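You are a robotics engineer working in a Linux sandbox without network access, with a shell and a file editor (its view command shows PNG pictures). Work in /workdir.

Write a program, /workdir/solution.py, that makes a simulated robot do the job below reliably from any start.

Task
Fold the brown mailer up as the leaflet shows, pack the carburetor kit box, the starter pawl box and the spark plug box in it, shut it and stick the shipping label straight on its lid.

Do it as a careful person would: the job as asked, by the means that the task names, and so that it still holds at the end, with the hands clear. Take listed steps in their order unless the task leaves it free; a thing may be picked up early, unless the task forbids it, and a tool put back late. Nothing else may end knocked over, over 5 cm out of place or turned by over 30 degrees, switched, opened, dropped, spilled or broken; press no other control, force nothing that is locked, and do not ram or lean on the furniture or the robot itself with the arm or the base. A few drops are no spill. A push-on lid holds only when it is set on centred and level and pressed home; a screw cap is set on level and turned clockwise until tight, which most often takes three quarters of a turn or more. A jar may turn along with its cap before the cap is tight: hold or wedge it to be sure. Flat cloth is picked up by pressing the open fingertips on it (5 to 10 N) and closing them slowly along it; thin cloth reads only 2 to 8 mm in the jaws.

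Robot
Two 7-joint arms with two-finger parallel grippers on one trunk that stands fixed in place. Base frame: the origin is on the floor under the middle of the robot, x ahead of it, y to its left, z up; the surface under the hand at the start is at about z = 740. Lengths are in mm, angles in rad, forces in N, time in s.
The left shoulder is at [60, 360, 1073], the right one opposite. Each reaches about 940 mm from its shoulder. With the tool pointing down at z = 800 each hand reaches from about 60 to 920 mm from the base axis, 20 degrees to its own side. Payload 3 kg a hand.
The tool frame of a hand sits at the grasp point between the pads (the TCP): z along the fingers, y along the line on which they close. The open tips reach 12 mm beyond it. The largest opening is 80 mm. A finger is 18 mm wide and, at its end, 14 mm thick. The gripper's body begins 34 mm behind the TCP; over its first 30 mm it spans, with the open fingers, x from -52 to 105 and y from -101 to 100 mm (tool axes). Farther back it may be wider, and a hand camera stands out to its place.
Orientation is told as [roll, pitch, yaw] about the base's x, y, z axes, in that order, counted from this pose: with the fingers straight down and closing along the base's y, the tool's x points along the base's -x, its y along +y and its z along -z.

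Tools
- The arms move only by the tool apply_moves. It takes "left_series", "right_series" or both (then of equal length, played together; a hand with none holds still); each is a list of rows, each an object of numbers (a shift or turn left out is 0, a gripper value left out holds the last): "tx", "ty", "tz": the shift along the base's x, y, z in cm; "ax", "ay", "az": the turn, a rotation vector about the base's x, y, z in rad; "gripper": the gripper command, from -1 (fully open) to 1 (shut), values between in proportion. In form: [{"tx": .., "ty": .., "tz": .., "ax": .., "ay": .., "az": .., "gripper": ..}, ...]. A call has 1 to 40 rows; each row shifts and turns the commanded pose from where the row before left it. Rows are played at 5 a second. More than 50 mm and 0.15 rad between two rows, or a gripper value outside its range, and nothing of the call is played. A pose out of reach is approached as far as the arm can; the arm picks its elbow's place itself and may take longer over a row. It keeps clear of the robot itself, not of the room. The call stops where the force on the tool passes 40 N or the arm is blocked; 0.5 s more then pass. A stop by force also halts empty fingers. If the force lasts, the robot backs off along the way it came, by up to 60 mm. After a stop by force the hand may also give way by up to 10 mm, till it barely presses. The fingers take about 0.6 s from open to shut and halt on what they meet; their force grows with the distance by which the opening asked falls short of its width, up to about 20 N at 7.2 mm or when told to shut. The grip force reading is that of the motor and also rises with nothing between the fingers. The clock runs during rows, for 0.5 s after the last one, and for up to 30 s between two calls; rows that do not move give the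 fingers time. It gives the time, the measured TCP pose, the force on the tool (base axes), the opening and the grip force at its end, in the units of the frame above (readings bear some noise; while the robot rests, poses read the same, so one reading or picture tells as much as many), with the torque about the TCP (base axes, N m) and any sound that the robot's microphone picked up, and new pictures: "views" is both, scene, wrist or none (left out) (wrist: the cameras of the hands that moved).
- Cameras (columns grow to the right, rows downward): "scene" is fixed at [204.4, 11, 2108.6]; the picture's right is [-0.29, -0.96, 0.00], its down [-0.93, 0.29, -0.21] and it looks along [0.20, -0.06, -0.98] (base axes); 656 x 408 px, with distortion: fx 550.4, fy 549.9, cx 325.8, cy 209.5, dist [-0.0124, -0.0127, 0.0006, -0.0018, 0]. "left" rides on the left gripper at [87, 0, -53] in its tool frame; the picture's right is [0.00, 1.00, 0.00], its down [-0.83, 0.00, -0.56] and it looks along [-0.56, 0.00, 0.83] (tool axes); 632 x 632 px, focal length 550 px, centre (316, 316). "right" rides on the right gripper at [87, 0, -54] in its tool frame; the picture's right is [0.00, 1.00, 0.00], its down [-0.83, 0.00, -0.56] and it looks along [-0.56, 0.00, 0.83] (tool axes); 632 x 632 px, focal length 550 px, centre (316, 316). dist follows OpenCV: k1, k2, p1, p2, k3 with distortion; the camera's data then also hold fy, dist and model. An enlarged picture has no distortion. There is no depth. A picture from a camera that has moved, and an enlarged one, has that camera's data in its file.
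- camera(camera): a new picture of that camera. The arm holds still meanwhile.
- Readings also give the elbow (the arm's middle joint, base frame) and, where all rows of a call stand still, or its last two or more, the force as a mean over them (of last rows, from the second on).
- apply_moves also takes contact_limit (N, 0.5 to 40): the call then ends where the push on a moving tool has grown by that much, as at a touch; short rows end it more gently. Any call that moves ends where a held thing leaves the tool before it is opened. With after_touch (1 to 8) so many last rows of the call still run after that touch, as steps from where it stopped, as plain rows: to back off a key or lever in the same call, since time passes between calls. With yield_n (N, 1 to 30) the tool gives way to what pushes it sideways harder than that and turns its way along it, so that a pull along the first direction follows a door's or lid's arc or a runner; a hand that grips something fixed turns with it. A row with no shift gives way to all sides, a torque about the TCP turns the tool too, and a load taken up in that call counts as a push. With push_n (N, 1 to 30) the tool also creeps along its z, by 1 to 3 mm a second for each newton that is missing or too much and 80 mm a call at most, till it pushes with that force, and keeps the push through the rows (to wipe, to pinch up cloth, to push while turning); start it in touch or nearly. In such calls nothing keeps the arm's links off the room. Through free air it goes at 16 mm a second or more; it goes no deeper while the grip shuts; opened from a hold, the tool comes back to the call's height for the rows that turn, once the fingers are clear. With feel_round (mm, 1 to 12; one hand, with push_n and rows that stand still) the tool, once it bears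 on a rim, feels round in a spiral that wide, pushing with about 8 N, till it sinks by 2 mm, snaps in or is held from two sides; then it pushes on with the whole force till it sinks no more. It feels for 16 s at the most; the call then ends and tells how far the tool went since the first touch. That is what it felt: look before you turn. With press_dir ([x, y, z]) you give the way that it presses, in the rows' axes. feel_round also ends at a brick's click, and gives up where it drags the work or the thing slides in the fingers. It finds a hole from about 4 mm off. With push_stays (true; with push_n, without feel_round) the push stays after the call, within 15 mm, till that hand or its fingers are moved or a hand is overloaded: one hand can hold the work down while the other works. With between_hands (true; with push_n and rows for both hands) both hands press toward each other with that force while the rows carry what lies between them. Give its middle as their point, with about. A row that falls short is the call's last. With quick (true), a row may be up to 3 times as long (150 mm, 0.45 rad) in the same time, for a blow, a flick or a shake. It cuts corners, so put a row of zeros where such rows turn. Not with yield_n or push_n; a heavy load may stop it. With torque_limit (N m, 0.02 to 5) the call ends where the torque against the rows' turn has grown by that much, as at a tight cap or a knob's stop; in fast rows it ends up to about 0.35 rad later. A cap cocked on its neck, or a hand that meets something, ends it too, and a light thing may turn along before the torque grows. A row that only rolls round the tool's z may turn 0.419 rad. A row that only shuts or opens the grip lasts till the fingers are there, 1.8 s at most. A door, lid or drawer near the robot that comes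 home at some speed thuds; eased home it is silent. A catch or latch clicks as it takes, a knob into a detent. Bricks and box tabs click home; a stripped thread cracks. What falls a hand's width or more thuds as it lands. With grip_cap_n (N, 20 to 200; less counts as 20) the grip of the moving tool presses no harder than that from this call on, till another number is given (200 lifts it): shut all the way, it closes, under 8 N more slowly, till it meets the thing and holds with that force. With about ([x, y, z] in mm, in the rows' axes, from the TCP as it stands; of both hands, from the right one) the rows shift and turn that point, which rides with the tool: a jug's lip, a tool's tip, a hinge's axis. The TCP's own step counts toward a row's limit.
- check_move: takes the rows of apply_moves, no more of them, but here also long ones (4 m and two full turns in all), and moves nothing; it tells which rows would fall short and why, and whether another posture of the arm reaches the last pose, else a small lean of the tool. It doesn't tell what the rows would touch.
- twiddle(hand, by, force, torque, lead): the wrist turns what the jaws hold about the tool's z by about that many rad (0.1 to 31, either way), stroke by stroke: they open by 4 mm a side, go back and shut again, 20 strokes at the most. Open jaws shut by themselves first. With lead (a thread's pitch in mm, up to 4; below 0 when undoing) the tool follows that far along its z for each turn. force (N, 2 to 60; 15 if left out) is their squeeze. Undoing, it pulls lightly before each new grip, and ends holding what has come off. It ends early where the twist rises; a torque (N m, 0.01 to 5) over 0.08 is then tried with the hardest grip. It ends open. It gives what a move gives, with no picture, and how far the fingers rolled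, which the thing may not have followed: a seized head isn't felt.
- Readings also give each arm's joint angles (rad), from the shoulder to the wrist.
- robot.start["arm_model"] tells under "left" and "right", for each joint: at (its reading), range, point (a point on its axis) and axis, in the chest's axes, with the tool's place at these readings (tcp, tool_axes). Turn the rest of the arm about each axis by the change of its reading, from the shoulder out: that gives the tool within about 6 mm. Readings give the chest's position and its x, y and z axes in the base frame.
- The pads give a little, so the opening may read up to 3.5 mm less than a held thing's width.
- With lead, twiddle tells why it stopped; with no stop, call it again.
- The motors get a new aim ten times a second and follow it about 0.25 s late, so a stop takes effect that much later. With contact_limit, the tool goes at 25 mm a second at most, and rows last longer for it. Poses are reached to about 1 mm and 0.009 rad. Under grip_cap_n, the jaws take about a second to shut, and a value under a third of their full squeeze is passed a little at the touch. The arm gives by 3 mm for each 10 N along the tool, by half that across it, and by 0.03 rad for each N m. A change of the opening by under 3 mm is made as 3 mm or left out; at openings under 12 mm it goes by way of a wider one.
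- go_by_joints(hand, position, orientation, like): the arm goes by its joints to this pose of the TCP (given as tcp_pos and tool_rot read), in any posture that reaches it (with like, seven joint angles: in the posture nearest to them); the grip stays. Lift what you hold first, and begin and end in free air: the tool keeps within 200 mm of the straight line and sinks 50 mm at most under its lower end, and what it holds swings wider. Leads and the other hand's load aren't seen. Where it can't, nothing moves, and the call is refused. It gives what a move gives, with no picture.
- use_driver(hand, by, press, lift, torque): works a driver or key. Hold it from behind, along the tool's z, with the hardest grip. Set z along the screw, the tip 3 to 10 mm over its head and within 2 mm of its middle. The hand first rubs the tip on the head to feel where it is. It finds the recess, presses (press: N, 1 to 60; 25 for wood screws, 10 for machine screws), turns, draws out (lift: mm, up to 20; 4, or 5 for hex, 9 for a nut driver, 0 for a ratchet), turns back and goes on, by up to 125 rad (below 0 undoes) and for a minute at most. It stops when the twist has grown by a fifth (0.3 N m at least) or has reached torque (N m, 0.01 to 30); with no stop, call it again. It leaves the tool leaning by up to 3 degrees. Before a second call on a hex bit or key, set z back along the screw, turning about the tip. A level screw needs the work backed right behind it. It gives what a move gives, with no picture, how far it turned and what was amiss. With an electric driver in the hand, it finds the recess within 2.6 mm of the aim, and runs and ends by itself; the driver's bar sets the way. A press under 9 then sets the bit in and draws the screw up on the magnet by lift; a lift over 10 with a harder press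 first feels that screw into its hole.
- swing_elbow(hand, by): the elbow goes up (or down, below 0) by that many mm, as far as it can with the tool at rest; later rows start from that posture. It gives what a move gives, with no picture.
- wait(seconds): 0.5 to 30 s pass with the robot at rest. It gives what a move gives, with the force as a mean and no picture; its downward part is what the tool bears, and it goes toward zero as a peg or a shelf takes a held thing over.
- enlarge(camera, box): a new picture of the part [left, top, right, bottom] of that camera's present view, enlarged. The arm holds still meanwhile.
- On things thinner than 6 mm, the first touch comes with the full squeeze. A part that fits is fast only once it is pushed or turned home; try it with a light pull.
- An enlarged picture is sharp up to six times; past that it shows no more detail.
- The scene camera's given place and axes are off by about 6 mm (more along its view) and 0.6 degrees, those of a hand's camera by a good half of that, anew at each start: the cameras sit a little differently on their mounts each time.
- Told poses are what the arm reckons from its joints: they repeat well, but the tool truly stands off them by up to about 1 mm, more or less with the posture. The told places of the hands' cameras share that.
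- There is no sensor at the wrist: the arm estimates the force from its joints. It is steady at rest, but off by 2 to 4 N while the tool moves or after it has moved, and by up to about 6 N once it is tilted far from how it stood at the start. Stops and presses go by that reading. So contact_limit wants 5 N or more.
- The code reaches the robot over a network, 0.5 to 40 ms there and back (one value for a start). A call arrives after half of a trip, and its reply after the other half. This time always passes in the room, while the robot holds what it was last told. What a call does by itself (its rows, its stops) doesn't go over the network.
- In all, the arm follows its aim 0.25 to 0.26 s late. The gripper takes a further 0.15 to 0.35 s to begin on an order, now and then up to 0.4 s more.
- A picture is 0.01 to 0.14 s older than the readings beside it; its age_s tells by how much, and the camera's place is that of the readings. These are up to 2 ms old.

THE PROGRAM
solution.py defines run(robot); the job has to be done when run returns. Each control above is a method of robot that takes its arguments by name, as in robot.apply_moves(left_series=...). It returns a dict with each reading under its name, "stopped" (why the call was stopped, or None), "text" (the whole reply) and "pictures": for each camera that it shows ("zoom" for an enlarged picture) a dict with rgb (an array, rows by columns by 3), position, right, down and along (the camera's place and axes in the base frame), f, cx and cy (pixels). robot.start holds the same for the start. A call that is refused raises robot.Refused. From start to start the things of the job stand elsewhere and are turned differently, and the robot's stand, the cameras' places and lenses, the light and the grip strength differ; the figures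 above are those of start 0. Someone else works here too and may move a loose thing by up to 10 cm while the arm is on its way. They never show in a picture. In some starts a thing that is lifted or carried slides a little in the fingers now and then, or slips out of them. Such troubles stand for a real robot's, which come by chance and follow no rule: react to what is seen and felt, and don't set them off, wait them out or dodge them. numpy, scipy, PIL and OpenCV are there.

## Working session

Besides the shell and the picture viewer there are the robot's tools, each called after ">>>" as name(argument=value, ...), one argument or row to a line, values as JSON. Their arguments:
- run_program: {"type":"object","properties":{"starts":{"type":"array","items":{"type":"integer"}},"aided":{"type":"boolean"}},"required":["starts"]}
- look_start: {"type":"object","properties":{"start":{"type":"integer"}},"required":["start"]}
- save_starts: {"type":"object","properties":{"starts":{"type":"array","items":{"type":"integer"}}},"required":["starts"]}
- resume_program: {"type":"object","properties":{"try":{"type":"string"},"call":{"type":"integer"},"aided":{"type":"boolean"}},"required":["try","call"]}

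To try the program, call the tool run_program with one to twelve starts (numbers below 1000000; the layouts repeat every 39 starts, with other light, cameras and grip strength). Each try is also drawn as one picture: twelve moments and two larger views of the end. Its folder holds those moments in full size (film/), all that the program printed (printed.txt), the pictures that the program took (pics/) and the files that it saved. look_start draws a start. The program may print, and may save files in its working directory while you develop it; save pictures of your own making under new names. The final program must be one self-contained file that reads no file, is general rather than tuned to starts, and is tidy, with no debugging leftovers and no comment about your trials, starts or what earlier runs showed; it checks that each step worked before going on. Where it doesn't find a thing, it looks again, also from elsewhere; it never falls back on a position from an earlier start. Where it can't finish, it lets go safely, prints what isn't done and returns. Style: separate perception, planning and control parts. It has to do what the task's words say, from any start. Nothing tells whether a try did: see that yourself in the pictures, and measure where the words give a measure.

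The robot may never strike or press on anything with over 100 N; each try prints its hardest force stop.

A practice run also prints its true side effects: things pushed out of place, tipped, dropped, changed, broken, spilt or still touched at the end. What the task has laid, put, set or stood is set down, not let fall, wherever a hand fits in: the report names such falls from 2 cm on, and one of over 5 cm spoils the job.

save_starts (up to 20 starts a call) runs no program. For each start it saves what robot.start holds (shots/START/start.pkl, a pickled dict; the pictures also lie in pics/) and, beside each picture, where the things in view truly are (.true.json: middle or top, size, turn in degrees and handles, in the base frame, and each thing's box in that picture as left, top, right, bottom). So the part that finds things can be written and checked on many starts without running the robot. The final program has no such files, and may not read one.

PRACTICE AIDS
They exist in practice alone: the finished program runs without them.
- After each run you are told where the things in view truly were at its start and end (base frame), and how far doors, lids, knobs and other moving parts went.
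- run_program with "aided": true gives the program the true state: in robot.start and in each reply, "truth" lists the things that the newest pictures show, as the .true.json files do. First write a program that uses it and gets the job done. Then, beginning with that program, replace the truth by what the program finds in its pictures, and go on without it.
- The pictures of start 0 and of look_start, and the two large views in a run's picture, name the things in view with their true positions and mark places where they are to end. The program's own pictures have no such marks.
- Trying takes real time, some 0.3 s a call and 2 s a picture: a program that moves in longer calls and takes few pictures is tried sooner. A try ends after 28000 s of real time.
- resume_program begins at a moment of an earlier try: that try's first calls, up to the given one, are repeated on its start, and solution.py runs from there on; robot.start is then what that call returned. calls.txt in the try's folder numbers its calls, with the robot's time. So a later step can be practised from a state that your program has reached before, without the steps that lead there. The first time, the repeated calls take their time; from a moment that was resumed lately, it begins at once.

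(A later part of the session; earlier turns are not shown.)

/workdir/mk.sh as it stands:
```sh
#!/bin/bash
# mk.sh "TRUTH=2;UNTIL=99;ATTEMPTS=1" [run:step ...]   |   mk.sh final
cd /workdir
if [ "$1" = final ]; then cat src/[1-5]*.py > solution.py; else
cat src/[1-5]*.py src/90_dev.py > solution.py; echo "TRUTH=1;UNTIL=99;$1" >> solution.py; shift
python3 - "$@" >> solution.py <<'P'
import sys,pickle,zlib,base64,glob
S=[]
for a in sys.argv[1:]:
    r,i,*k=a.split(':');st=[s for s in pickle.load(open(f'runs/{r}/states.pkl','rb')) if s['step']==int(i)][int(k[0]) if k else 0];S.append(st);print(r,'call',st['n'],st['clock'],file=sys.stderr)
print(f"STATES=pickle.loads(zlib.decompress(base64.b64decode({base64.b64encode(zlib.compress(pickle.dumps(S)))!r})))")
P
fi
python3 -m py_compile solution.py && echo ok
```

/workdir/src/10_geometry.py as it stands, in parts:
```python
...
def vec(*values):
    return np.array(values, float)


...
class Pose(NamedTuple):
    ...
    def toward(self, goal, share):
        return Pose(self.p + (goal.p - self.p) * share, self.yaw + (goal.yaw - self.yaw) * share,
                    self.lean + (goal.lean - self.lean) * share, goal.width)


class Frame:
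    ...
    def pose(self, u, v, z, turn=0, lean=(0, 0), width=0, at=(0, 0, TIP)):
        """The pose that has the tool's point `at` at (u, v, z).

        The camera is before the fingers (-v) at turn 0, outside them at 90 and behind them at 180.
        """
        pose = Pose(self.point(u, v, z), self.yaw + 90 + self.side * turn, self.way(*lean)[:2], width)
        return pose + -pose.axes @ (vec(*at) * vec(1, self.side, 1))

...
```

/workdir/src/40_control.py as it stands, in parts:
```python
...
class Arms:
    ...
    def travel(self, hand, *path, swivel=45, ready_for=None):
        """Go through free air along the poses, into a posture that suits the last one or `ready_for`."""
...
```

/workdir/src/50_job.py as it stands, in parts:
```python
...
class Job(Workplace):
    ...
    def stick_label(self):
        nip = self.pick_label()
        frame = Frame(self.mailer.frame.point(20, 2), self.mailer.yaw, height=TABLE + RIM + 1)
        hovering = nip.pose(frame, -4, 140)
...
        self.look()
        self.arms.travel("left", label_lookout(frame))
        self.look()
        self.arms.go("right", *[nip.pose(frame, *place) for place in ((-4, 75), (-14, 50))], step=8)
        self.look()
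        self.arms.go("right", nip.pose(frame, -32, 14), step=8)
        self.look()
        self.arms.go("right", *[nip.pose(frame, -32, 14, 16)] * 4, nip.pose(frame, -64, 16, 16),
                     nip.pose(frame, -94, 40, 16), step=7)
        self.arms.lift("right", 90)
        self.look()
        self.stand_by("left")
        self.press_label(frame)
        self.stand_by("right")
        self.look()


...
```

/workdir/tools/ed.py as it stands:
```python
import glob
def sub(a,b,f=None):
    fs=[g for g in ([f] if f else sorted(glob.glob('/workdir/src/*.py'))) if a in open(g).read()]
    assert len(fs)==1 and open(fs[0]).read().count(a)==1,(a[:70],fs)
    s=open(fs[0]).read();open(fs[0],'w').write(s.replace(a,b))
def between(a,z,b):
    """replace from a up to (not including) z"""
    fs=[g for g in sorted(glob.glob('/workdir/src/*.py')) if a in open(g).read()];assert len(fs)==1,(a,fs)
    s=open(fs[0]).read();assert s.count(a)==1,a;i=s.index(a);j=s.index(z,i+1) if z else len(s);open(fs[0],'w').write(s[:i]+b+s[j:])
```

```bash
cd /workdir && python3 - <<'E'
import sys;sys.path.insert(0,'tools')
from ed import *
sub('''        self.arms.travel("right", self.arms.aim["right"].toward(hovering, 0.5)._replace(lean=vec(0, 0)), hovering,
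                         ready_for=nip.pose(frame, -32, 14))''','''        upright = [self.arms.aim["right"].toward(hovering, share)._replace(lean=vec(0, 0)) for share in (0.4, 0.85)]
        self.arms.travel("right", *upright, hovering, ready_for=nip.pose(frame, -32, 14))''')
E
./mk.sh "TRUTH=2;UNTIL=99;ATTEMPTS=2"; time OMP_NUM_THREADS=1 python3 dev/dry2.py all 11 19 2>&1 | cut -c1-220
```

```text
ok
11.pick_box:310<pack:332 | l j7 10@16
11.pick_box:311<pack:332 | l j7 4@16
12.draw_box:296<pick_box:308 | l blk/leaflet 0@23,3@25
12.pick_box:311<pack:332 | l body/leaflet 7@37,8@25 ; l j7 4@31
12.pick_box:310<pack:332 | l j7 9@31
13.pick_box:311<pack:332 | l j7 6@19
16.pinch_flap:507<fold_flap:548 | r reach -3@20
17.stand_by:95<shut_lid:576T | l body/left lid wing 6@10,7@19(x22)
18.stick_label:612T | r j6 0@7,0@14(x5) ; r reach -133@28,-119@38(x5) ; r j5 0@7,0@28(x4) ; r j2neg -86@14,-20@28(x4) ; r f+/tuck flap 8@28
18.pick_label:592<stick_label:608 | r j6 5@34
18.pick_label:593<stick_label:608 | r j6 8@34
real	4m29.993s
user	8m32.832s
sys	0m3.307s
```

```bash
cd /workdir; ls; wc -l src/*; cat mk.sh; nproc
```

```text
__pycache__
dev
mk.sh
pics
runs
shots
solution.py
src
start0
tools
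v
   372 src/10_geometry.py
   252 src/20_perception.py
     6 src/22_track.py
    85 src/25_things.py
    45 src/28_eyes.py
   508 src/30_planning.py
   158 src/40_control.py
   650 src/50_job.py
    80 src/90_dev.py
  2156 total
#!/bin/bash
# mk.sh "TRUTH=2;UNTIL=99;ATTEMPTS=1" [run:step ...]   |   mk.sh final
cd /workdir
if [ "$1" = final ]; then cat src/[1-5]*.py > solution.py; else
cat src/[1-5]*.py src/90_dev.py > solution.py; echo "TRUTH=1;UNTIL=99;$1" >> solution.py; shift
python3 - "$@" >> solution.py <<'P'
import sys,pickle,zlib,base64,glob
S=[]
for a in sys.argv[1:]:
    r,i,*k=a.split(':');st=[s for s in pickle.load(open(f'runs/{r}/states.pkl','rb')) if s['step']==int(i)][int(k[0]) if k else 0];S.append(st);print(r,'call',st['n'],st['clock'],file=sys.stderr)
print(f"STATES=pickle.loads(zlib.decompress(base64.b64decode({base64.b64encode(zlib.compress(pickle.dumps(S)))!r})))")
P
fi
python3 -m py_compile solution.py && echo ok
2
```

```bash
cd /workdir; cat src/10_geometry.py src/22_track.py src/28_eyes.py
```

```text
"""Fold a roll-end mailer, pack three boxes in it, shut it and stick a label on its lid.

The file has five parts: geometry, perception, planning, control and the job itself.
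Lengths are in mm, forces in N and angles in degrees (joint angles in rad).
"""
import functools
import itertools
import re
from typing import NamedTuple

import cv2
import numpy as np
from scipy.optimize import least_squares
from scipy.spatial.transform import Rotation


class Failed(Exception):
    """A step did not come out as it should."""


# ======================================================================================
# Geometry
# ======================================================================================

X, Y, Z = np.eye(3)
TABLE = 740.0                            # height of the table top
HANDS = ("left", "right")
SIDE = {"right": 1, "left": -1}
OTHER = {"left": "right", "right": "left"}
TIP = 12.2                               # the fingertips lie this far beyond the TCP
FINGER = 13.3                            # thickness of a fingertip along the closing line
FINGERS_DOWN = np.diag([-1.0, 1.0, -1.0])


def vec(*values):
    return np.array(values, float)


def sin(angle):
    return np.sin(np.radians(angle))


def cos(angle):
    return np.cos(np.radians(angle))


def bearing(x, y):
    return np.degrees(np.arctan2(y, x))


def wrap(angle, middle=0.0, period=360.0):
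    """The equivalent of an angle that lies nearest to `middle`."""
    return (angle - middle + period / 2) % period - period / 2 + middle


def unit(vector):
    return np.asarray(vector, float) / np.linalg.norm(vector)


def rotation(axis, angle):
    x, y, z = unit(axis)
    cross = np.array([[0, -z, y], [z, 0, -x], [-y, x, 0]])
    return np.eye(3) + sin(angle) * cross + (1 - cos(angle)) * cross @ cross


def tilt_matrix(lean):
    """The turn that tips an upright thing by |lean| degrees toward the direction of `lean`."""
    return Rotation.from_rotvec(np.radians(vec(-lean[1], lean[0], 0))).as_matrix()


def rectangle(left, right, near, far):
    return np.array([(left, near), (right, near), (right, far), (left, far)], float)


class Pose(NamedTuple):
    """A hand: its TCP, its turn about the vertical, its lean and its opening."""

    p: np.ndarray
    yaw: float
    lean: np.ndarray
    width: float

    @classmethod
    def from_axes(cls, hand, p, axes, width):
        up = -axes[:, 2]
        level = np.hypot(*up[:2])
        lean = up[:2] / max(level, 1e-9) * bearing(up[2], level)
        upright = tilt_matrix(lean).T @ axes @ FINGERS_DOWN
        return cls(np.array(p, float), wrap(bearing(*upright[:2, 0]), 90 * SIDE[hand]), lean, width)

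    @property
    def axes(self):
        return tilt_matrix(self.lean) @ rotation(Z, self.yaw) @ FINGERS_DOWN

    def __add__(self, shift):
        return self._replace(p=self.p + shift)

    def grip(self, width):
        return self._replace(width=width)

    def drawn_back(self, distance):
        return self + -distance * self.axes[:, 2]

    def toward(self, goal, share):
        return Pose(self.p + (goal.p - self.p) * share, self.yaw + (goal.yaw - self.yaw) * share,
                    self.lean + (goal.lean - self.lean) * share, goal.width)


class Frame:
    """Level axes of a thing: u to its right, v to its back, z up.

    The frame `of` the left hand mirrors u, so that one plan serves both hands.
    """

    def __init__(self, origin, yaw, side=1, height=TABLE):
        self.origin = vec(origin[0], origin[1], height)
        self.yaw, self.side = yaw, side
        self.axes = rotation(Z, yaw) * vec(side, 1, 1)

    def of(self, hand):
        return Frame(self.origin, self.yaw, SIDE[hand], self.origin[2])

    @property
    def hand(self):
        return "right" if self.side > 0 else "left"

    def moved(self, u, v=0.0):
        return Frame(self.point(u, v), self.yaw, self.side, self.origin[2])

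    def point(self, u, v, z=0.0):
        return self.origin + self.way(u, v, z)

    def way(self, u, v, z=0.0):
        return self.axes @ vec(u, v, z)

    def local(self, points):
        return (points - self.origin) @ self.axes

    def outline(self, corners):
        return np.asarray(corners, float) @ self.axes[:2, :2].T + self.origin[:2]

    def pose(self, u, v, z, turn=0, lean=(0, 0), width=0, at=(0, 0, TIP)):
        """The pose that has the tool's point `at` at (u, v, z).

        The camera is before the fingers (-v) at turn 0, outside them at 90 and behind them at 180.
        """
        pose = Pose(self.point(u, v, z), self.yaw + 90 + self.side * turn, self.way(*lean)[:2], width)
        return pose + -pose.axes @ (vec(*at) * vec(1, self.side, 1))

    def aimed(self, place, along, closing, width, at=(0, 0, TIP)):
        """The pose that has `at` at `place`, with given ways of the fingers and the closing line."""
        z = unit(self.way(*along))
        y = self.way(*closing) * self.side
        y = unit(y - z * (y @ z))
        axes = np.c_[np.cross(y, z), y, z]
        p = self.point(*place) - axes @ (vec(*at) * vec(1, self.side, 1))
        return Pose.from_axes(self.hand, p, axes, width)


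class Panel(NamedTuple):
    """A stiff part of the flat blank, hinged to its parent."""

    parent: str
    pivot: tuple
    axis: tuple
    outline: np.ndarray


CARD = 2.8                               # thickness of the board
WALL_CREASE = 61.7                       # the front and back creases, from the middle
SIDE_CREASE = 99.0
EAR_CREASE = 95.3
WING_CREASE = 87.5
WALL = 64.8                              # height of the walls, crease to crease
LID = 119.0
FLAP = 58.5
RIM = 67.0                               # height of the folded box


def blank_panels():
    flap = [(82.3, 245.5), (82.3, 284), (76.4, 298), (62.3, 304)]
    panels = {
        "base": Panel("", (0, 0), (1, 0), rectangle(-99, 99, -61.7, 61.7)),
        "front wall": Panel("base", (0, -61.7), (-1, 0), rectangle(-95.3, 95.3, -126.3, -61.7)),
        "back wall": Panel("base", (0, 61.7), (1, 0), rectangle(-95.3, 95.3, 61.7, 126.5)),
        "lid": Panel("back wall", (0, 126.5), (1, 0), rectangle(-87.5, 87.5, 126.5, 245.5)),
        "tuck flap": Panel("lid", (0, 245.5), (1, 0), np.r_[flap, np.array(flap[::-1]) * (-1, 1)]),
    }
    ear = np.array([(95.3, 64.5), (152, 64.5), (152, 108), (128, 122), (95.3, 124)])
    wing = [(87.5, 129.5), (101, 133), (115, 142), (127, 155), (142.3, 180), (142.3, 219), (87.5, 239)]
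    inner = [(170.5, -58.5), (232.3, -55.7), (235, -44), (235, 44), (232.3, 55.7), (170.5, 58.5)]
    for hand, side in SIDE.items():
        for name, parent, crease, outline in (
                ("front ear", "front wall", 95.3, ear * (1, -1)),
                ("back ear", "back wall", 95.3, ear),
                ("outer wall", "base", 99, rectangle(99, 164, -62.8, 62.8)),
                ("wall top", f"{hand} outer wall", 164, rectangle(164, 170.5, -60, 60)),
                ("inner wall", f"{hand} wall top", 170.5, inner),
                ("lid wing", "lid", 87.5, wing)):
            panels[f"{hand} {name}"] = Panel(parent, (side * crease, 0), (0, -side),
                                             np.array(outline) * (side, 1))
    return panels


PANELS = blank_panels()
CREASES = tuple(PANELS)[1:]


class Mailer(NamedTuple):
    """Where the mailer is and how far each crease is folded."""

    x: float
    y: float
    yaw: float
    folds: dict

    @classmethod
    def flat(cls, x, y, yaw):
        return cls(x, y, yaw, dict.fromkeys(CREASES, 0.0))

    @property
    def frame(self):
        return Frame((self.x, self.y), self.yaw)

    def folded(self, folds):
        return self._replace(folds={**self.folds, **folds})

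    def placements(self):
        """For each panel, the turn and shift that take it from the flat blank to the base frame."""
        placed = {"base": (rotation(Z, self.yaw), vec(self.x, self.y, TABLE + CARD / 2))}
        for name in CREASES:
            panel = PANELS[name]
            turn, shift = placed[panel.parent]
            folded = turn @ rotation((*panel.axis, 0), self.folds[name])
            placed[name] = (folded, shift + (turn - folded)[:, :2] @ panel.pivot)
        return placed

    def polygons(self):
        return {name: PANELS[name].outline @ turn[:, :2].T + shift
                for name, (turn, shift) in self.placements().items()}

    @property
    def corners(self):
        return np.concatenate(list(self.polygons().values()))

    @property
    def outline(self):
        return cv2.convexHull(self.corners[:, :2].astype(np.float32))[:, 0]


BOX_SIZES = {"carburetor kit box": (75, 50, 17),
             "starter pawl box": (60, 42, 17),
             "spark plug box": (88, 24, 22)}


class Box(NamedTuple):
    """A small box: its middle, the way of its length, its size as it lies, and what it lies on."""

    x: float
    y: float
    yaw: float
    size: tuple
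    floor: float = TABLE

    @property
    def outline(self):
        length, width = self.size[0] / 2, self.size[1] / 2
        return Frame((self.x, self.y), self.yaw).outline(rectangle(-length, length, -width, width))

    @property
    def corners(self):
        return np.array([(*corner, self.floor + z) for corner in self.outline for z in (0, self.size[2])])


LABEL = rectangle(-38, 38, -50, 50)      # in the label's own frame
FEEDER = rectangle(-60, 60, -28, 92)
FEEDER_TOP = 815.0


class Kinematics:
    """One arm's joints, from the model that the robot gives."""

    def __init__(self, model, hand, chest):
        self.side = SIDE[hand]
        self.zero = np.array(model["at"])
        self.low, self.high = np.array(model["range"]).T
        self.low[1] = 0                  # the shoulder is kept on one side of its singular posture
        self.points = np.array(model["point"]) + chest
        self.joint_axes = [unit(axis) for axis in model["axis"]]
        self.tcp = np.array(model["tcp"]) + chest
        self.tool_axes = Rotation.from_matrix(np.array(model["tool_axes"]).T).as_matrix()

    def forward(self, joints):
        """The TCP, the tool's axes, and a point and the axis of each joint."""
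        turn, shift, points, axes = np.eye(3), np.zeros(3), [], []
        for point, axis, angle in zip(self.points, self.joint_axes, np.degrees(joints - self.zero)):
            points.append(turn @ point + shift)
            axes.append(turn @ axis)
            turn = turn @ rotation(axis, angle)
            shift = points[-1] - turn @ point
        return turn @ self.tcp + shift, turn @ self.tool_axes, np.array(points), np.array(axes)

    def swivel(self, joints):
        """How far the elbow is swung outward from straight up."""
        points = self.forward(joints)[2]
        line, elbow = unit(points[4] - points[0]), points[3] - points[0]
        up = unit(Z - line * line[2])
        return bearing(elbow @ up, elbow @ np.cross(line, up) * self.side)

    def room(self, joints):
        """The least distance of a joint from its limits, the elbow's bend aside."""
        return np.delete(np.minimum(joints - self.low, self.high - joints), 3).min()

    def ease(self, joints, pose):
        """The room of these joint angles, less what they miss the pose by."""
        return (min(self.room(joints), 1.5 * (self.high[3] - joints[3]))
                - 20 * np.linalg.norm(self._linearised(joints, pose)[1]))

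    def _linearised(self, joints, pose):
        tcp, tool, points, axes = self.forward(joints)
        error = np.r_[(pose.p - tcp) / 300, Rotation.from_matrix(pose.axes @ tool.T).as_rotvec()]
        return np.r_[np.cross(axes, tcp - points).T / 300, axes.T], error

    def reach(self, joints, pose, rounds=4):
        """The joint angles near the given ones that put the tool at the pose."""
        for _ in range(rounds):
            jacobian, error = self._linearised(joints, pose)
            change = jacobian.T @ np.linalg.solve(jacobian @ jacobian.T + 1e-3 * np.eye(6), error)
            joints = joints + change / max(1, abs(change).max() / 0.4)
        return joints

    def posture(self, pose, swivel):
        """Joint angles for a pose, with the elbow as near to `swivel` as the joints' ranges allow."""
        azimuth = np.arctan2(360 + pose.p[1] * self.side, pose.p[0] - 60)
        guess = vec(azimuth - 1, 0.75, 0.9, 2.4, -1.2, 0.65, azimuth + 0.8 - np.radians(pose.yaw * self.side))
        joints = self.reach(guess, pose, 14)
        for _ in range(40):
            free = np.linalg.svd(self._linearised(joints, pose)[0])[2][-1]
            now = self.swivel(joints)
            step = np.clip((swivel - now) / (self.swivel(joints + free * 0.01) - now) * 0.01, -0.08, 0.08)
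            if self.room(joints + step * free) < 0.25:
                if self.room(joints) >= 0.25:
                    break
                step = np.sign(self.room(joints + free * 0.01) - self.room(joints)) * (
                    0.08 if self.room(joints) < 0.15 else 0.03)
            joints = self.reach(joints + step * free, pose, 1)
            if abs(step) < 0.005:
                break
        return self.reach(joints, pose, 2)

    def route(self, joints, poses, goal):
        """Few (pose, joint angles) stops between which joint motion stays close to the poses."""
        postures = [joints]
        for left, pose in zip(range(len(poses) - 1, 0, -1), poses[1:]):
            postures.append(self.reach(postures[-1] + (goal - postures[-1]) / left, pose, 3))
        stops = [0]
        for end in range(2, len(poses)):
            start = stops[-1]
            line = np.array([pose.p for pose in poses[start:end + 1]])
            passed = [self.forward(postures[start] + (postures[end] - postures[start]) * share)[0]
                      for share in (0.25, 0.5, 0.75)]
            if max(np.linalg.norm(line - point, axis=1).min() for point in passed) > 14:
                stops.append(end - 1)
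        return [(poses[stop], postures[stop]) for stop in stops[1:] + [len(poses) - 1]]


def slack(hand, pose):
    """How much farther the arm could stretch at this pose."""
    along = pose.axes[:, 2]
    flange = pose.p - 207 * along - vec(60, -360 * SIDE[hand], 1073)
    axial = flange @ along
    return 719 - np.hypot(axial, np.linalg.norm(flange - axial * along) - 88)


def track_mailer(views, expected, worked):
    spread = {name: 12 if name in worked else 3 for name, angle in expected.folds.items() if name in worked or abs(angle) > 5}
    mailer, found = fit_outline(views, expected, spread)
    return mailer if found > 0.4 else None


class Eyes:
    """Takes pictures, and knows each camera's colour cast and mounting error."""

    def __init__(self, arms):
        self.arms = arms
        self.errors = {camera: np.zeros(6) for camera in CAMERA_SPREAD}
        self.tones = {}
        self.overview = None

    def _view(self, camera, picture):
        mount = np.eye(3) if camera == "scene" else self.arms.pose(camera).axes
        view = View(camera, picture, mount, robot_spheres(self.arms))
        if camera not in self.tones:
            self.tones[camera] = table_tone(view).astype(np.float32)
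        view.tone -= self.tones[camera]
        view.correct(self.errors[camera])
        return view

    def take(self, camera):
        view = self._view(camera, self.arms.call("camera", camera=camera)["pictures"][camera])
        if camera == "scene":
            self.overview = view
        return view

    def close_up(self, points, margin=50):
        """The part of the scene camera's view around some points, enlarged."""
        pixels = self.overview.project(np.concatenate([points + margin * way for way in (X, -X, Y, -Y)]))
        size = np.array(self.overview.clear.shape[::-1])
        low = np.clip(pixels.min(0), 0, size - 40)
        box = [int(edge) for edge in (*low, *np.clip(pixels.max(0), low + 40, size))]
        return self._view("scene", self.arms.call("enlarge", camera="scene", box=box)["pictures"]["zoom"])

    def around(self, mailer):
        return [self.close_up(mailer.corners), self.take("left"), self.take("right")]

    def calibrate(self, views, blank):
        """Fit the cameras' errors to views of the flat blank; returns the blank, or None."""
        errors = dict(self.errors)
        blank, found = fit_outline(views, blank, {}, errors, (25, 12, 6, 3, 3))
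        if found < 0.7:
            return None
        self.errors = errors
        return blank
```

```bash
cd /workdir; sed -n 1,420p src/50_job.py
```

```text
# ======================================================================================
# The job
# ======================================================================================

ENDS = {-1: "front", 1: "back"}
STRIP = ("outer wall", "wall top", "inner wall")
LID_CREASES = ("back wall", "lid", "tuck flap")
ATTEMPTS = 4


class Step(NamedTuple):
    name: str
    action: object
    creases: tuple = ()


class Workplace:
    """What is known of the things on the table, and the motions that several steps share."""

    def __init__(self, robot):
        self.arms = Arms(robot)
        self.eyes = Eyes(self.arms)
        self.mailer = self.edge = self.label = self.places = None
        self.boxes = {}
        self.views = []                  # the newest pictures of the mailer
        self.load = None                 # the hand that holds a box, and that box's name

    def frame(self, hand):
        return self.mailer.frame.of(hand)

    def fold(self, crease):
        return self.mailer.folds[crease]

    @property
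    def feeder(self):
        return self.label.outline(FEEDER)

    # ---- looking

    def look(self, worked=None):
        """Find the mailer anew; `worked` gives the expected angles of creases that have moved."""
        expected = self.mailer.folded(worked or {})
        self.views = self.eyes.around(expected)
        mailer = track_mailer(self.views, expected, worked or {})
        if mailer is None:
            raise Failed("the mailer is not where it was expected")
        self.mailer = mailer

    def look_again(self, creases):
        """Find the mailer after a mishap, from more and more places."""
        self.views = [self.eyes.take("scene"), *self.eyes.around(self.mailer)]
        for hand, target in itertools.product(HANDS, (self.mailer[:2], (self.edge + 250, 0))):
            mailer = track_mailer(self.views, self.mailer, {crease: self.fold(crease) for crease in creases})
            if mailer:
                self.mailer = mailer
                return
            self.views += self.view_from(hand, target, 90, 330)
            self.arms.travel(hand, rest_pose(hand))
        raise Failed("the mailer is nowhere to be seen")

    def confirm(self):
        """Make sure, just before touching it, that the mailer has not been moved."""
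        seen = track_mailer(self.eyes.around(self.mailer), self.mailer, {})
        if seen and np.any(abs(wrap(vec(*seen[:3]) - self.mailer[:3])) > (6, 6, 3.5)):
            self.mailer = seen
            raise Failed("the mailer has been moved")

    def check(self, crease, least):
        if self.fold(crease) < least:
            raise Failed(f"the {crease} stays at {self.fold(crease):.0f} degrees")

    def view_from(self, hand, target, turn, height=260):
        self.arms.travel(hand, viewing_pose(hand, target, turn, height))
        return [self.eyes.take(hand), self.eyes.take("scene")]

    def search(self, finder, views, hand):
        """What `finder` finds in the views, or else in new ones from all over this hand's side."""
        found = finder(views)
        for x, y in itertools.product((480, 700), (430, 230)):
            if found is None:
                views = views + self.view_from(hand, (x, -SIDE[hand] * y), 90, 300)
                found = finder(views)
        if found is None:
            raise Failed("it is nowhere to be seen")
        return found

    # ---- getting about, and holding the mailer

    def stand_by(self, *hands):
        for hand in hands:
            pose = standby_pose(hand, self.mailer, self.arms.aim[hand].width)
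            if np.linalg.norm(pose.p - self.arms.aim[hand].p) > 15:
                self.arms.travel(hand, pose)

    def go_round(self, hand, pose):
        """Travel to a pose, round the lid once that may stand up."""
        path = round_the_lid(hand, self.mailer, self.arms.aim[hand], pose)
        self.arms.travel(hand, *path if self.fold("front wall") > 20 else [pose])

    def press(self, hand, pose, force, confirmed=False):
        """Hold the card down; `pose` has the fingertips at the table's height."""
        self.arms.travel(hand, pose + 125 * Z)
        if not confirmed:
            self.confirm()
        self.arms.go(hand, *[pose + height * Z for height in (90, 60, 40, 29, 22)])
        self.arms.hold_down(hand, force)

    def pinch(self, hand, across=0):
        """Take the front wall; returns the frame in which the hand holds it."""
        frame = self.frame(hand).moved(-across)
        self.arms.travel(hand, wall_pinch(frame, 40, height=120), swivel=40)
        self.confirm()
        self.arms.go(hand, wall_pinch(frame, 40, height=70), wall_pinch(frame, 36), step=15)
        self.arms.go(hand, *[wall_pinch(frame, width) for width in (18, 18, 8, 8, 8, 0, 0, 0, 0)])
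        if not 1.5 < self.arms.width(hand) < 4.5:
            raise Failed("the fingers missed the front wall")
        return frame

    def unpinch(self, hand, frame):
        self.arms.go(hand, *[wall_pinch(frame, 30)] * 4, wall_pinch(frame, 30, height=130), step=25)

    def is_at(self, place):
        return np.linalg.norm(vec(*place) - self.mailer[:2]) < 12 and abs(wrap(self.mailer.yaw + 90)) < 4

    def shift(self, hand, frame, place):
        """Slide the pinched mailer along the table; returns the frame in which the hand now holds it."""
        if self.is_at(place):
            return frame
        goal = Mailer(*place, -90, self.mailer.folds)
        frame = goal.frame.of(hand).moved(*self.frame(hand).local(frame.origin)[:2])
        self.arms.go(hand, wall_pinch(frame, 0), step=8, turn=2)
        self.mailer = goal
        return frame

    def bring_to(self, place):
        """Slide the mailer, by its front wall, back to a place that it has strayed far from."""
        if np.linalg.norm(vec(*place) - self.mailer[:2]) > 30 or abs(wrap(self.mailer.yaw + 90)) > 8:
            self.unpinch("right", self.shift("right", self.pinch("right"), place))
            self.stand_by("right")
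            self.look()

    def set_down(self, hand, box, pose_at):
        """Lower the held box till it touches, and let go; `pose_at` takes a height and an opening."""
        self.arms.go(hand, pose_at(0, box.size[1] - 8), step=5, contact_limit=8, carrying=True)
        above = self.arms.aim[hand].p[2] - pose_at(0, 0).p[2]
        if above > box.size[2] + 12:
            raise Failed("the box is held up on its way down")
        opened = self.arms.aim[hand].grip(box.size[1] + 12)
        self.load = None
        self.arms.go(hand, *[opened] * 4, pose_at(125, opened.width), step=25)

    def set_on_table(self, hand, name, box):
        self.go_round(hand, box_grasp(hand, box, 60, -8))
        self.set_down(hand, box, lambda above, width: box_grasp(hand, box, above, width - box.size[1]))
        self.boxes[name] = box

    # ---- mishaps

    def put_back(self):
        """Set a box that is still in the hand down where it was taken."""
        hand, name = self.load
        self.load = None
        if abs(self.arms.width(hand) - self.boxes[name].size[1]) < 5.5:
            self.arms.lift(hand, max(TABLE + 125 - self.arms.aim[hand].p[2], 15))
            self.set_on_table(hand, name, self.boxes[name])

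    def let_go(self, hand):
        self.arms.resume_from_measured(hand)
        if self.arms.force(hand)[2] > 9:
            self.arms.go(hand, self.arms.aim[hand] + 12 * Z)
        self.arms.grip(hand, min(self.arms.width(hand) + 24, 80))
        if self.arms.aim[hand].p[2] < TABLE + 130:
            self.arms.go(hand, self.arms.aim[hand].drawn_back(70), step=15)
        self.arms.lift(hand, max(TABLE + 190 - self.arms.aim[hand].p[2], 15))

    def withdraw(self, hand):
        if self.mailer:
            self.go_round(hand, standby_pose(hand, self.mailer, self.arms.aim[hand].width))
        else:
            self.arms.unfold(hand, rest_pose(hand))

    def back_off(self, blocked):
        """Get both hands clear of the work, as far as each part of that can be done."""
        outer_first = sorted(HANDS, key=lambda hand: self.arms.aim[hand].p[1] * SIDE[hand])
        actions = [self.put_back] if self.load else [self.arms.retrace] if blocked else []
        for action in actions + [functools.partial(action, hand)
                                 for action in (self.let_go, self.withdraw) for hand in outer_first]:
            try:
                action()
            except Failed as failure:
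                print(f"Backing off: {failure}")


class Job(Workplace):
    """The steps of the job. Each checks its result, and can be begun again after `back_off`."""

    def steps(self):
        do = functools.partial
        return [Step("find the things", self.survey),
                Step("slide the blank to the table's edge", self.place_blank),
                Step("fold the front wall up", self.fold_front_wall, ("front wall",)),
                Step("raise the lid", self.raise_lid, LID_CREASES),
                Step("fold the back wall up", self.fold_back_wall, LID_CREASES),
                *[Step(f"fold the {hand} {ENDS[end]} ear in", do(self.fold_ear, hand, end),
                       (f"{hand} {ENDS[end]} ear",)) for hand in ("right", "left") for end in (1, -1)],
                *[Step(f"roll the {hand} side in", do(self.roll_side, hand),
                       ("back wall", *(f"{hand} {part}" for part in STRIP))) for hand in HANDS],
                *[Step(f"pack the {name}", do(self.pack, name)) for name in BOX_SIZES],
                *[Step(f"fold the {hand} lid wing in", do(self.fold_wing, hand), ("lid", f"{hand} lid wing"))
                  for hand in HANDS],
                Step("fold the tuck flap", self.fold_flap, LID_CREASES[1:]),
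                Step("shut the lid", self.shut_lid, LID_CREASES[1:]),
                Step("stick the label on the lid", self.stick_label)]

    # ---- finding the things, and sliding the blank

    def survey(self):
        for hand in HANDS:
            self.arms.unfold(hand, rest_pose(hand))
        views = [self.eyes.take(camera) for camera in ("scene", *HANDS)]
        blank = self.search(find_blank, views, "left")
        views.append(self.eyes.close_up(blank.corners))
        for hand in HANDS:
            for turn in (0, 180):
                views += self.view_from(hand, place_of(blank)[:2], turn)
            self.arms.travel(hand, rest_pose(hand))
        blank = self.eyes.calibrate(views, blank)
        if blank is None:
            raise Failed("the pictures of the blank do not agree")
        self.edge = find_table_edge(views)
        self.label = self.search(find_label, views, "right")
        for name in BOX_SIZES:
            self.boxes[name] = self.search(lambda views: find_box(views, name, self.edge), views, "left")
        self.mailer = blank

    def place_blank(self):
        self.places = plan_work_places(self.edge, self.feeder, self.mailer.y)
        for _ in range(8):
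            path = plan_slide(place_of(self.mailer), self.places, self.edge, self.feeder, self.boxes.values())
            hindering = np.flatnonzero(boxes_in_the_way(path, self.places, self.boxes.values()))
            if len(hindering):
                self.park_box(list(self.boxes)[hindering[0]], path)
            elif np.all(abs(path[-1] - path[0]) < (6, 15, 3)):
                return
            else:
                self.stroke(path)
        raise Failed("the blank does not follow the hands")

    def stroke(self, path):
        """Slide the blank under both hands, along as much of the path as they can follow."""
        count, grasp = plan_stroke(path, self.edge, self.feeder)
        if count < 2:
            raise Failed("the hands find no place on the blank")
        hovering = pressing_poses(path[0], grasp, 150)
        for hand in sorted(HANDS, key=lambda hand: -np.linalg.norm(hovering[hand].p - self.arms.aim[OTHER[hand]].p)):
            self.arms.travel(hand, hovering[hand])
        self.look()
        if np.linalg.norm(wrap(place_of(self.mailer) - path[0])) > 8:
            return
        self.arms.move({hand: [pose + height * Z for height in (110, 70, 40, 24, 16)]
                        for hand, pose in pressing_poses(path[0], grasp, 0).items()})
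        self.arms.move({hand: [self.arms.aim[hand]] * 8 for hand in HANDS}, push_n=8, **DOWNWARD)
        poses = {hand: [pressing_poses(place, grasp, 0)[hand] for place in path[:count]] for hand in HANDS}
        self.arms.move({hand: [pose + (self.arms.aim[hand].p - poses[hand][0].p) for pose in poses[hand][1:]]
                        for hand in HANDS}, step=16, push_n=8, **DOWNWARD)
        self.arms.move({hand: [self.arms.aim[hand] + height * Z for height in (12, 160)] for hand in HANDS})
        for hand in HANDS:
            self.arms.resume_from_measured(hand)
        self.mailer = blank_at(path[count - 1])
        self.look()

    # ---- the small boxes

    def other_boxes(self, name):
        return [box for other, box in self.boxes.items() if other != name]

    def find_box_again(self, name):
        """The box as seen from close above it, and the hand that stands there."""
        for _ in range(4):
            hand = "left" if self.boxes[name].y > self.mailer.y - 100 else "right"
            lookout = box_lookout(hand, self.boxes[name], self.edge)
            far = np.linalg.norm(self.arms.aim[hand].p[:2] - lookout.p[:2]) > 110
            (self.go_round if far else self.arms.travel)(hand, lookout)
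            views = [self.eyes.take(hand), self.eyes.take("scene")]
            box = self.boxes[name] = self.search(lambda views: find_box(views, name, self.edge), views, hand)
            if np.linalg.norm(box_lookout(hand, box, self.edge).p - self.arms.aim[hand].p) < 25:
                return box, hand
        raise Failed(f"the {name} does not keep still")

    def draw_box(self, hand, name):
        """Draw a box away from the leaflet under the fingertips."""
        box = self.boxes[name]
        spot = plan_drawing(box, [thing.outline for thing in (self.mailer, *self.other_boxes(name))], self.edge)
        self.arms.go(hand, *[box_grasp(hand, box._replace(yaw=0), above, -box.size[1]) for above in (60, 32, 22)],
                     step=20)
        self.arms.bear(hand, 6)
        self.arms.bear(hand, 6, self.arms.aim[hand] + vec(spot.x - box.x, spot.y - box.y, 0), step=8)
        self.arms.lift(hand, 110)
        self.boxes[name] = spot

    def pick_box(self, name):
        """Lift a box; returns the hand that holds it."""
        for opening in (16, 16, 10, 16, 10):
            box, hand = self.find_box_again(name)
            if overreach(box, self.edge) > 0:
                self.draw_box(hand, name)
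                continue
            self.arms.go(hand, box_grasp(hand, box, 80, opening), box_grasp(hand, box, 28, opening), step=25)
            if not self.arms.go(hand, box_grasp(hand, box, 0, opening), step=5, contact_limit=8):
                self.arms.grip(hand, box.size[1] - 8)
                if abs(self.arms.width(hand) - box.size[1]) < 5:
                    self.load = hand, name
                    self.arms.go(hand, box_grasp(hand, box, 105, -8), step=22, carrying=True)
                    return hand
                self.arms.grip(hand, box.size[1] + opening)
            self.arms.lift(hand, 100)
        raise Failed(f"the fingers do not get hold of the {name}")

    def park_box(self, name, path):
        spot = plan_parking(self.boxes[name], self.other_boxes(name), path, self.places, self.edge)
        if spot is None:
            raise Failed(f"there is no room for the {name}")
        for hand in HANDS:
            self.arms.travel(hand, rest_pose(hand))
        self.set_on_table(self.pick_box(name), name, self.boxes[name]._replace(x=spot.x, y=spot.y))

    def pack(self, name):
        if not box_in_mailer(self.views, name, self.mailer):
            self.bring_to(self.places.packing)
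            hand = self.pick_box(name)
            box, pose_at = self.boxes[name], functools.partial(packing_pose, self.mailer.frame, name)
            self.go_round(hand, pose_at(95, box.size[1] - 8))
            self.confirm()
            self.set_down(hand, box, pose_at)
            self.look()
            if not box_in_mailer(self.views, name, self.mailer):
                raise Failed(f"the {name} is not in the mailer")
        del self.boxes[name]

    # ---- the front and back walls

    def fold_front_wall(self):
        if abs(self.mailer.x - self.edge - 100) > 9 or abs(wrap(self.mailer.yaw + 90)) > 5:
            self.place_blank()
        aside = np.clip(self.mailer.y - np.interp(self.mailer.x, (360, 440), (25, -80)), -40, 32)
        frame = self.frame("right").moved(aside)
        outside = behind(frame, -1, WALL_CREASE + WALL + 12, 0, 28)
        self.stand_by("left")
        self.arms.travel("right", outside + 110 * Z, ready_for=on_wall(frame, -1, 70))
        self.press("left", self.frame("left").pose(-aside, 21, 0, 180, (14, 26)), 27)
        self.arms.go("right", *[outside + height * Z for height in (75, 45, 28, 20)])
        if self.arms.go("right", outside + -12 * Z, step=5, contact_limit=7):
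            self.edge -= 16
            raise Failed("the blank does not overhang the table")
        self.arms.go("right", *[under_front_wall(frame, angle) for angle in (0, 8, 18, 30, 42, 52)],
                     *[on_wall(frame, -1, angle) for angle in range(70, 151, 10)], step=8)
        self.arms.wait(6)
        self.arms.go("right", *[on_wall(frame, -1, angle) for angle in (125, 100, 70)], step=15)
        self.arms.lift("right", 90)
        self.arms.lift("left", 130)
        self.arms.travel("left", scoop(self.frame("left"), 125, 150))
        self.look({"front wall": 84})
        self.check("front wall", 72)

    def hold_base(self):
        self.press("right", self.frame("right").pose(-20, -30, 0, 0, (0, -14)), 25, confirmed=True)

    def raise_lid(self):
        """Tip the blank to get a finger under the tuck flap, and swing that up."""
        if self.fold("back wall") > 30:
            return
        self.arms.travel("left", scoop(self.frame("left"), 125, 150))
        held = self.shift("right", self.pinch("right", 126), self.places.back)
        self.look()
        frame, tipped = self.frame("left"), functools.partial(tipping_blank, self.frame("right"), wall_pinch(held, 0))
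        self.arms.move({"right": [tipped(angle) for angle in (4, 8, 12, 15, 15, 15)],
                        "left": [scoop(frame, *place) for place in
                                 ((120, 130), (115, 110), (108, 90), (100, 70), (90, 14), (60, 12))]}, step=10, turn=4)
        self.arms.move({"right": [tipped(angle) for angle in (10, 5, 2, 0)],
                        "left": [scoop(frame, 62, 14), *[scoop_swing(frame, angle) for angle in (12, 16, 21)]]},
                       step=7, turn=2.5)
        self.unpinch("right", held)
        self.hold_base()
        self.arms.go("left", *[scoop_swing(frame, angle) for angle in range(25, 91, 5)], step=10)
        self.arms.wait(4)
        self.arms.go("left", *[behind_flap(frame.moved(32), angle) for angle in (86, 75, 65, 55, 46, 37)], step=15)
        self.look({"back wall": 44, "lid": 0, "tuck flap": 0})
        self.check("back wall", 30)

    def fold_back_wall(self):
        if self.fold("back wall") > 60:
            return
        frame = self.frame("left").moved(32)
        way = way_behind_lid(frame, self.mailer.folds)
        if self.arms.force("right")[2] < 9:
            self.hold_base()
        if np.linalg.norm(way[0].p - self.arms.aim["left"].p) > 130:
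            self.go_round("left", way[0])
        self.arms.go("left", *way, step=15)
        self.arms.go("left", *[on_wall(frame, 1, angle) for angle in (80, 90, 100, 110, 120, 130, 140, 145, 150)],
                     step=5)
        self.arms.wait(10)
        self.arms.go("left", *[on_wall(frame, 1, angle) for angle in (130, 110, 90, 70)],
                     behind(frame, 1, 162, 45, 30), leanest("left", lambda lean: behind(frame, 1, 222, 160, lean), 20),
                     step=12)
        self.arms.go("left", self.arms.aim["left"] + frame.way(230, -20, 20))
        self.arms.lift("right", 140)
        self.stand_by("right", "left")
        self.look({"back wall": 75, "lid": -22, "tuck flap": 0})
        self.check("back wall", 60)

    # ---- the ears and the sides

    def fold_ear(self, hand, end):
        self.bring_to(self.places.sides)
        other, ear = OTHER[hand], f"{hand} {ENDS[end]} ear"
        frame, wall, first = self.frame(hand), self.fold(f"{ENDS[end]} wall"), self.fold(ear) - 8
        start = on_ear(frame, end, wall, first, 7)
```

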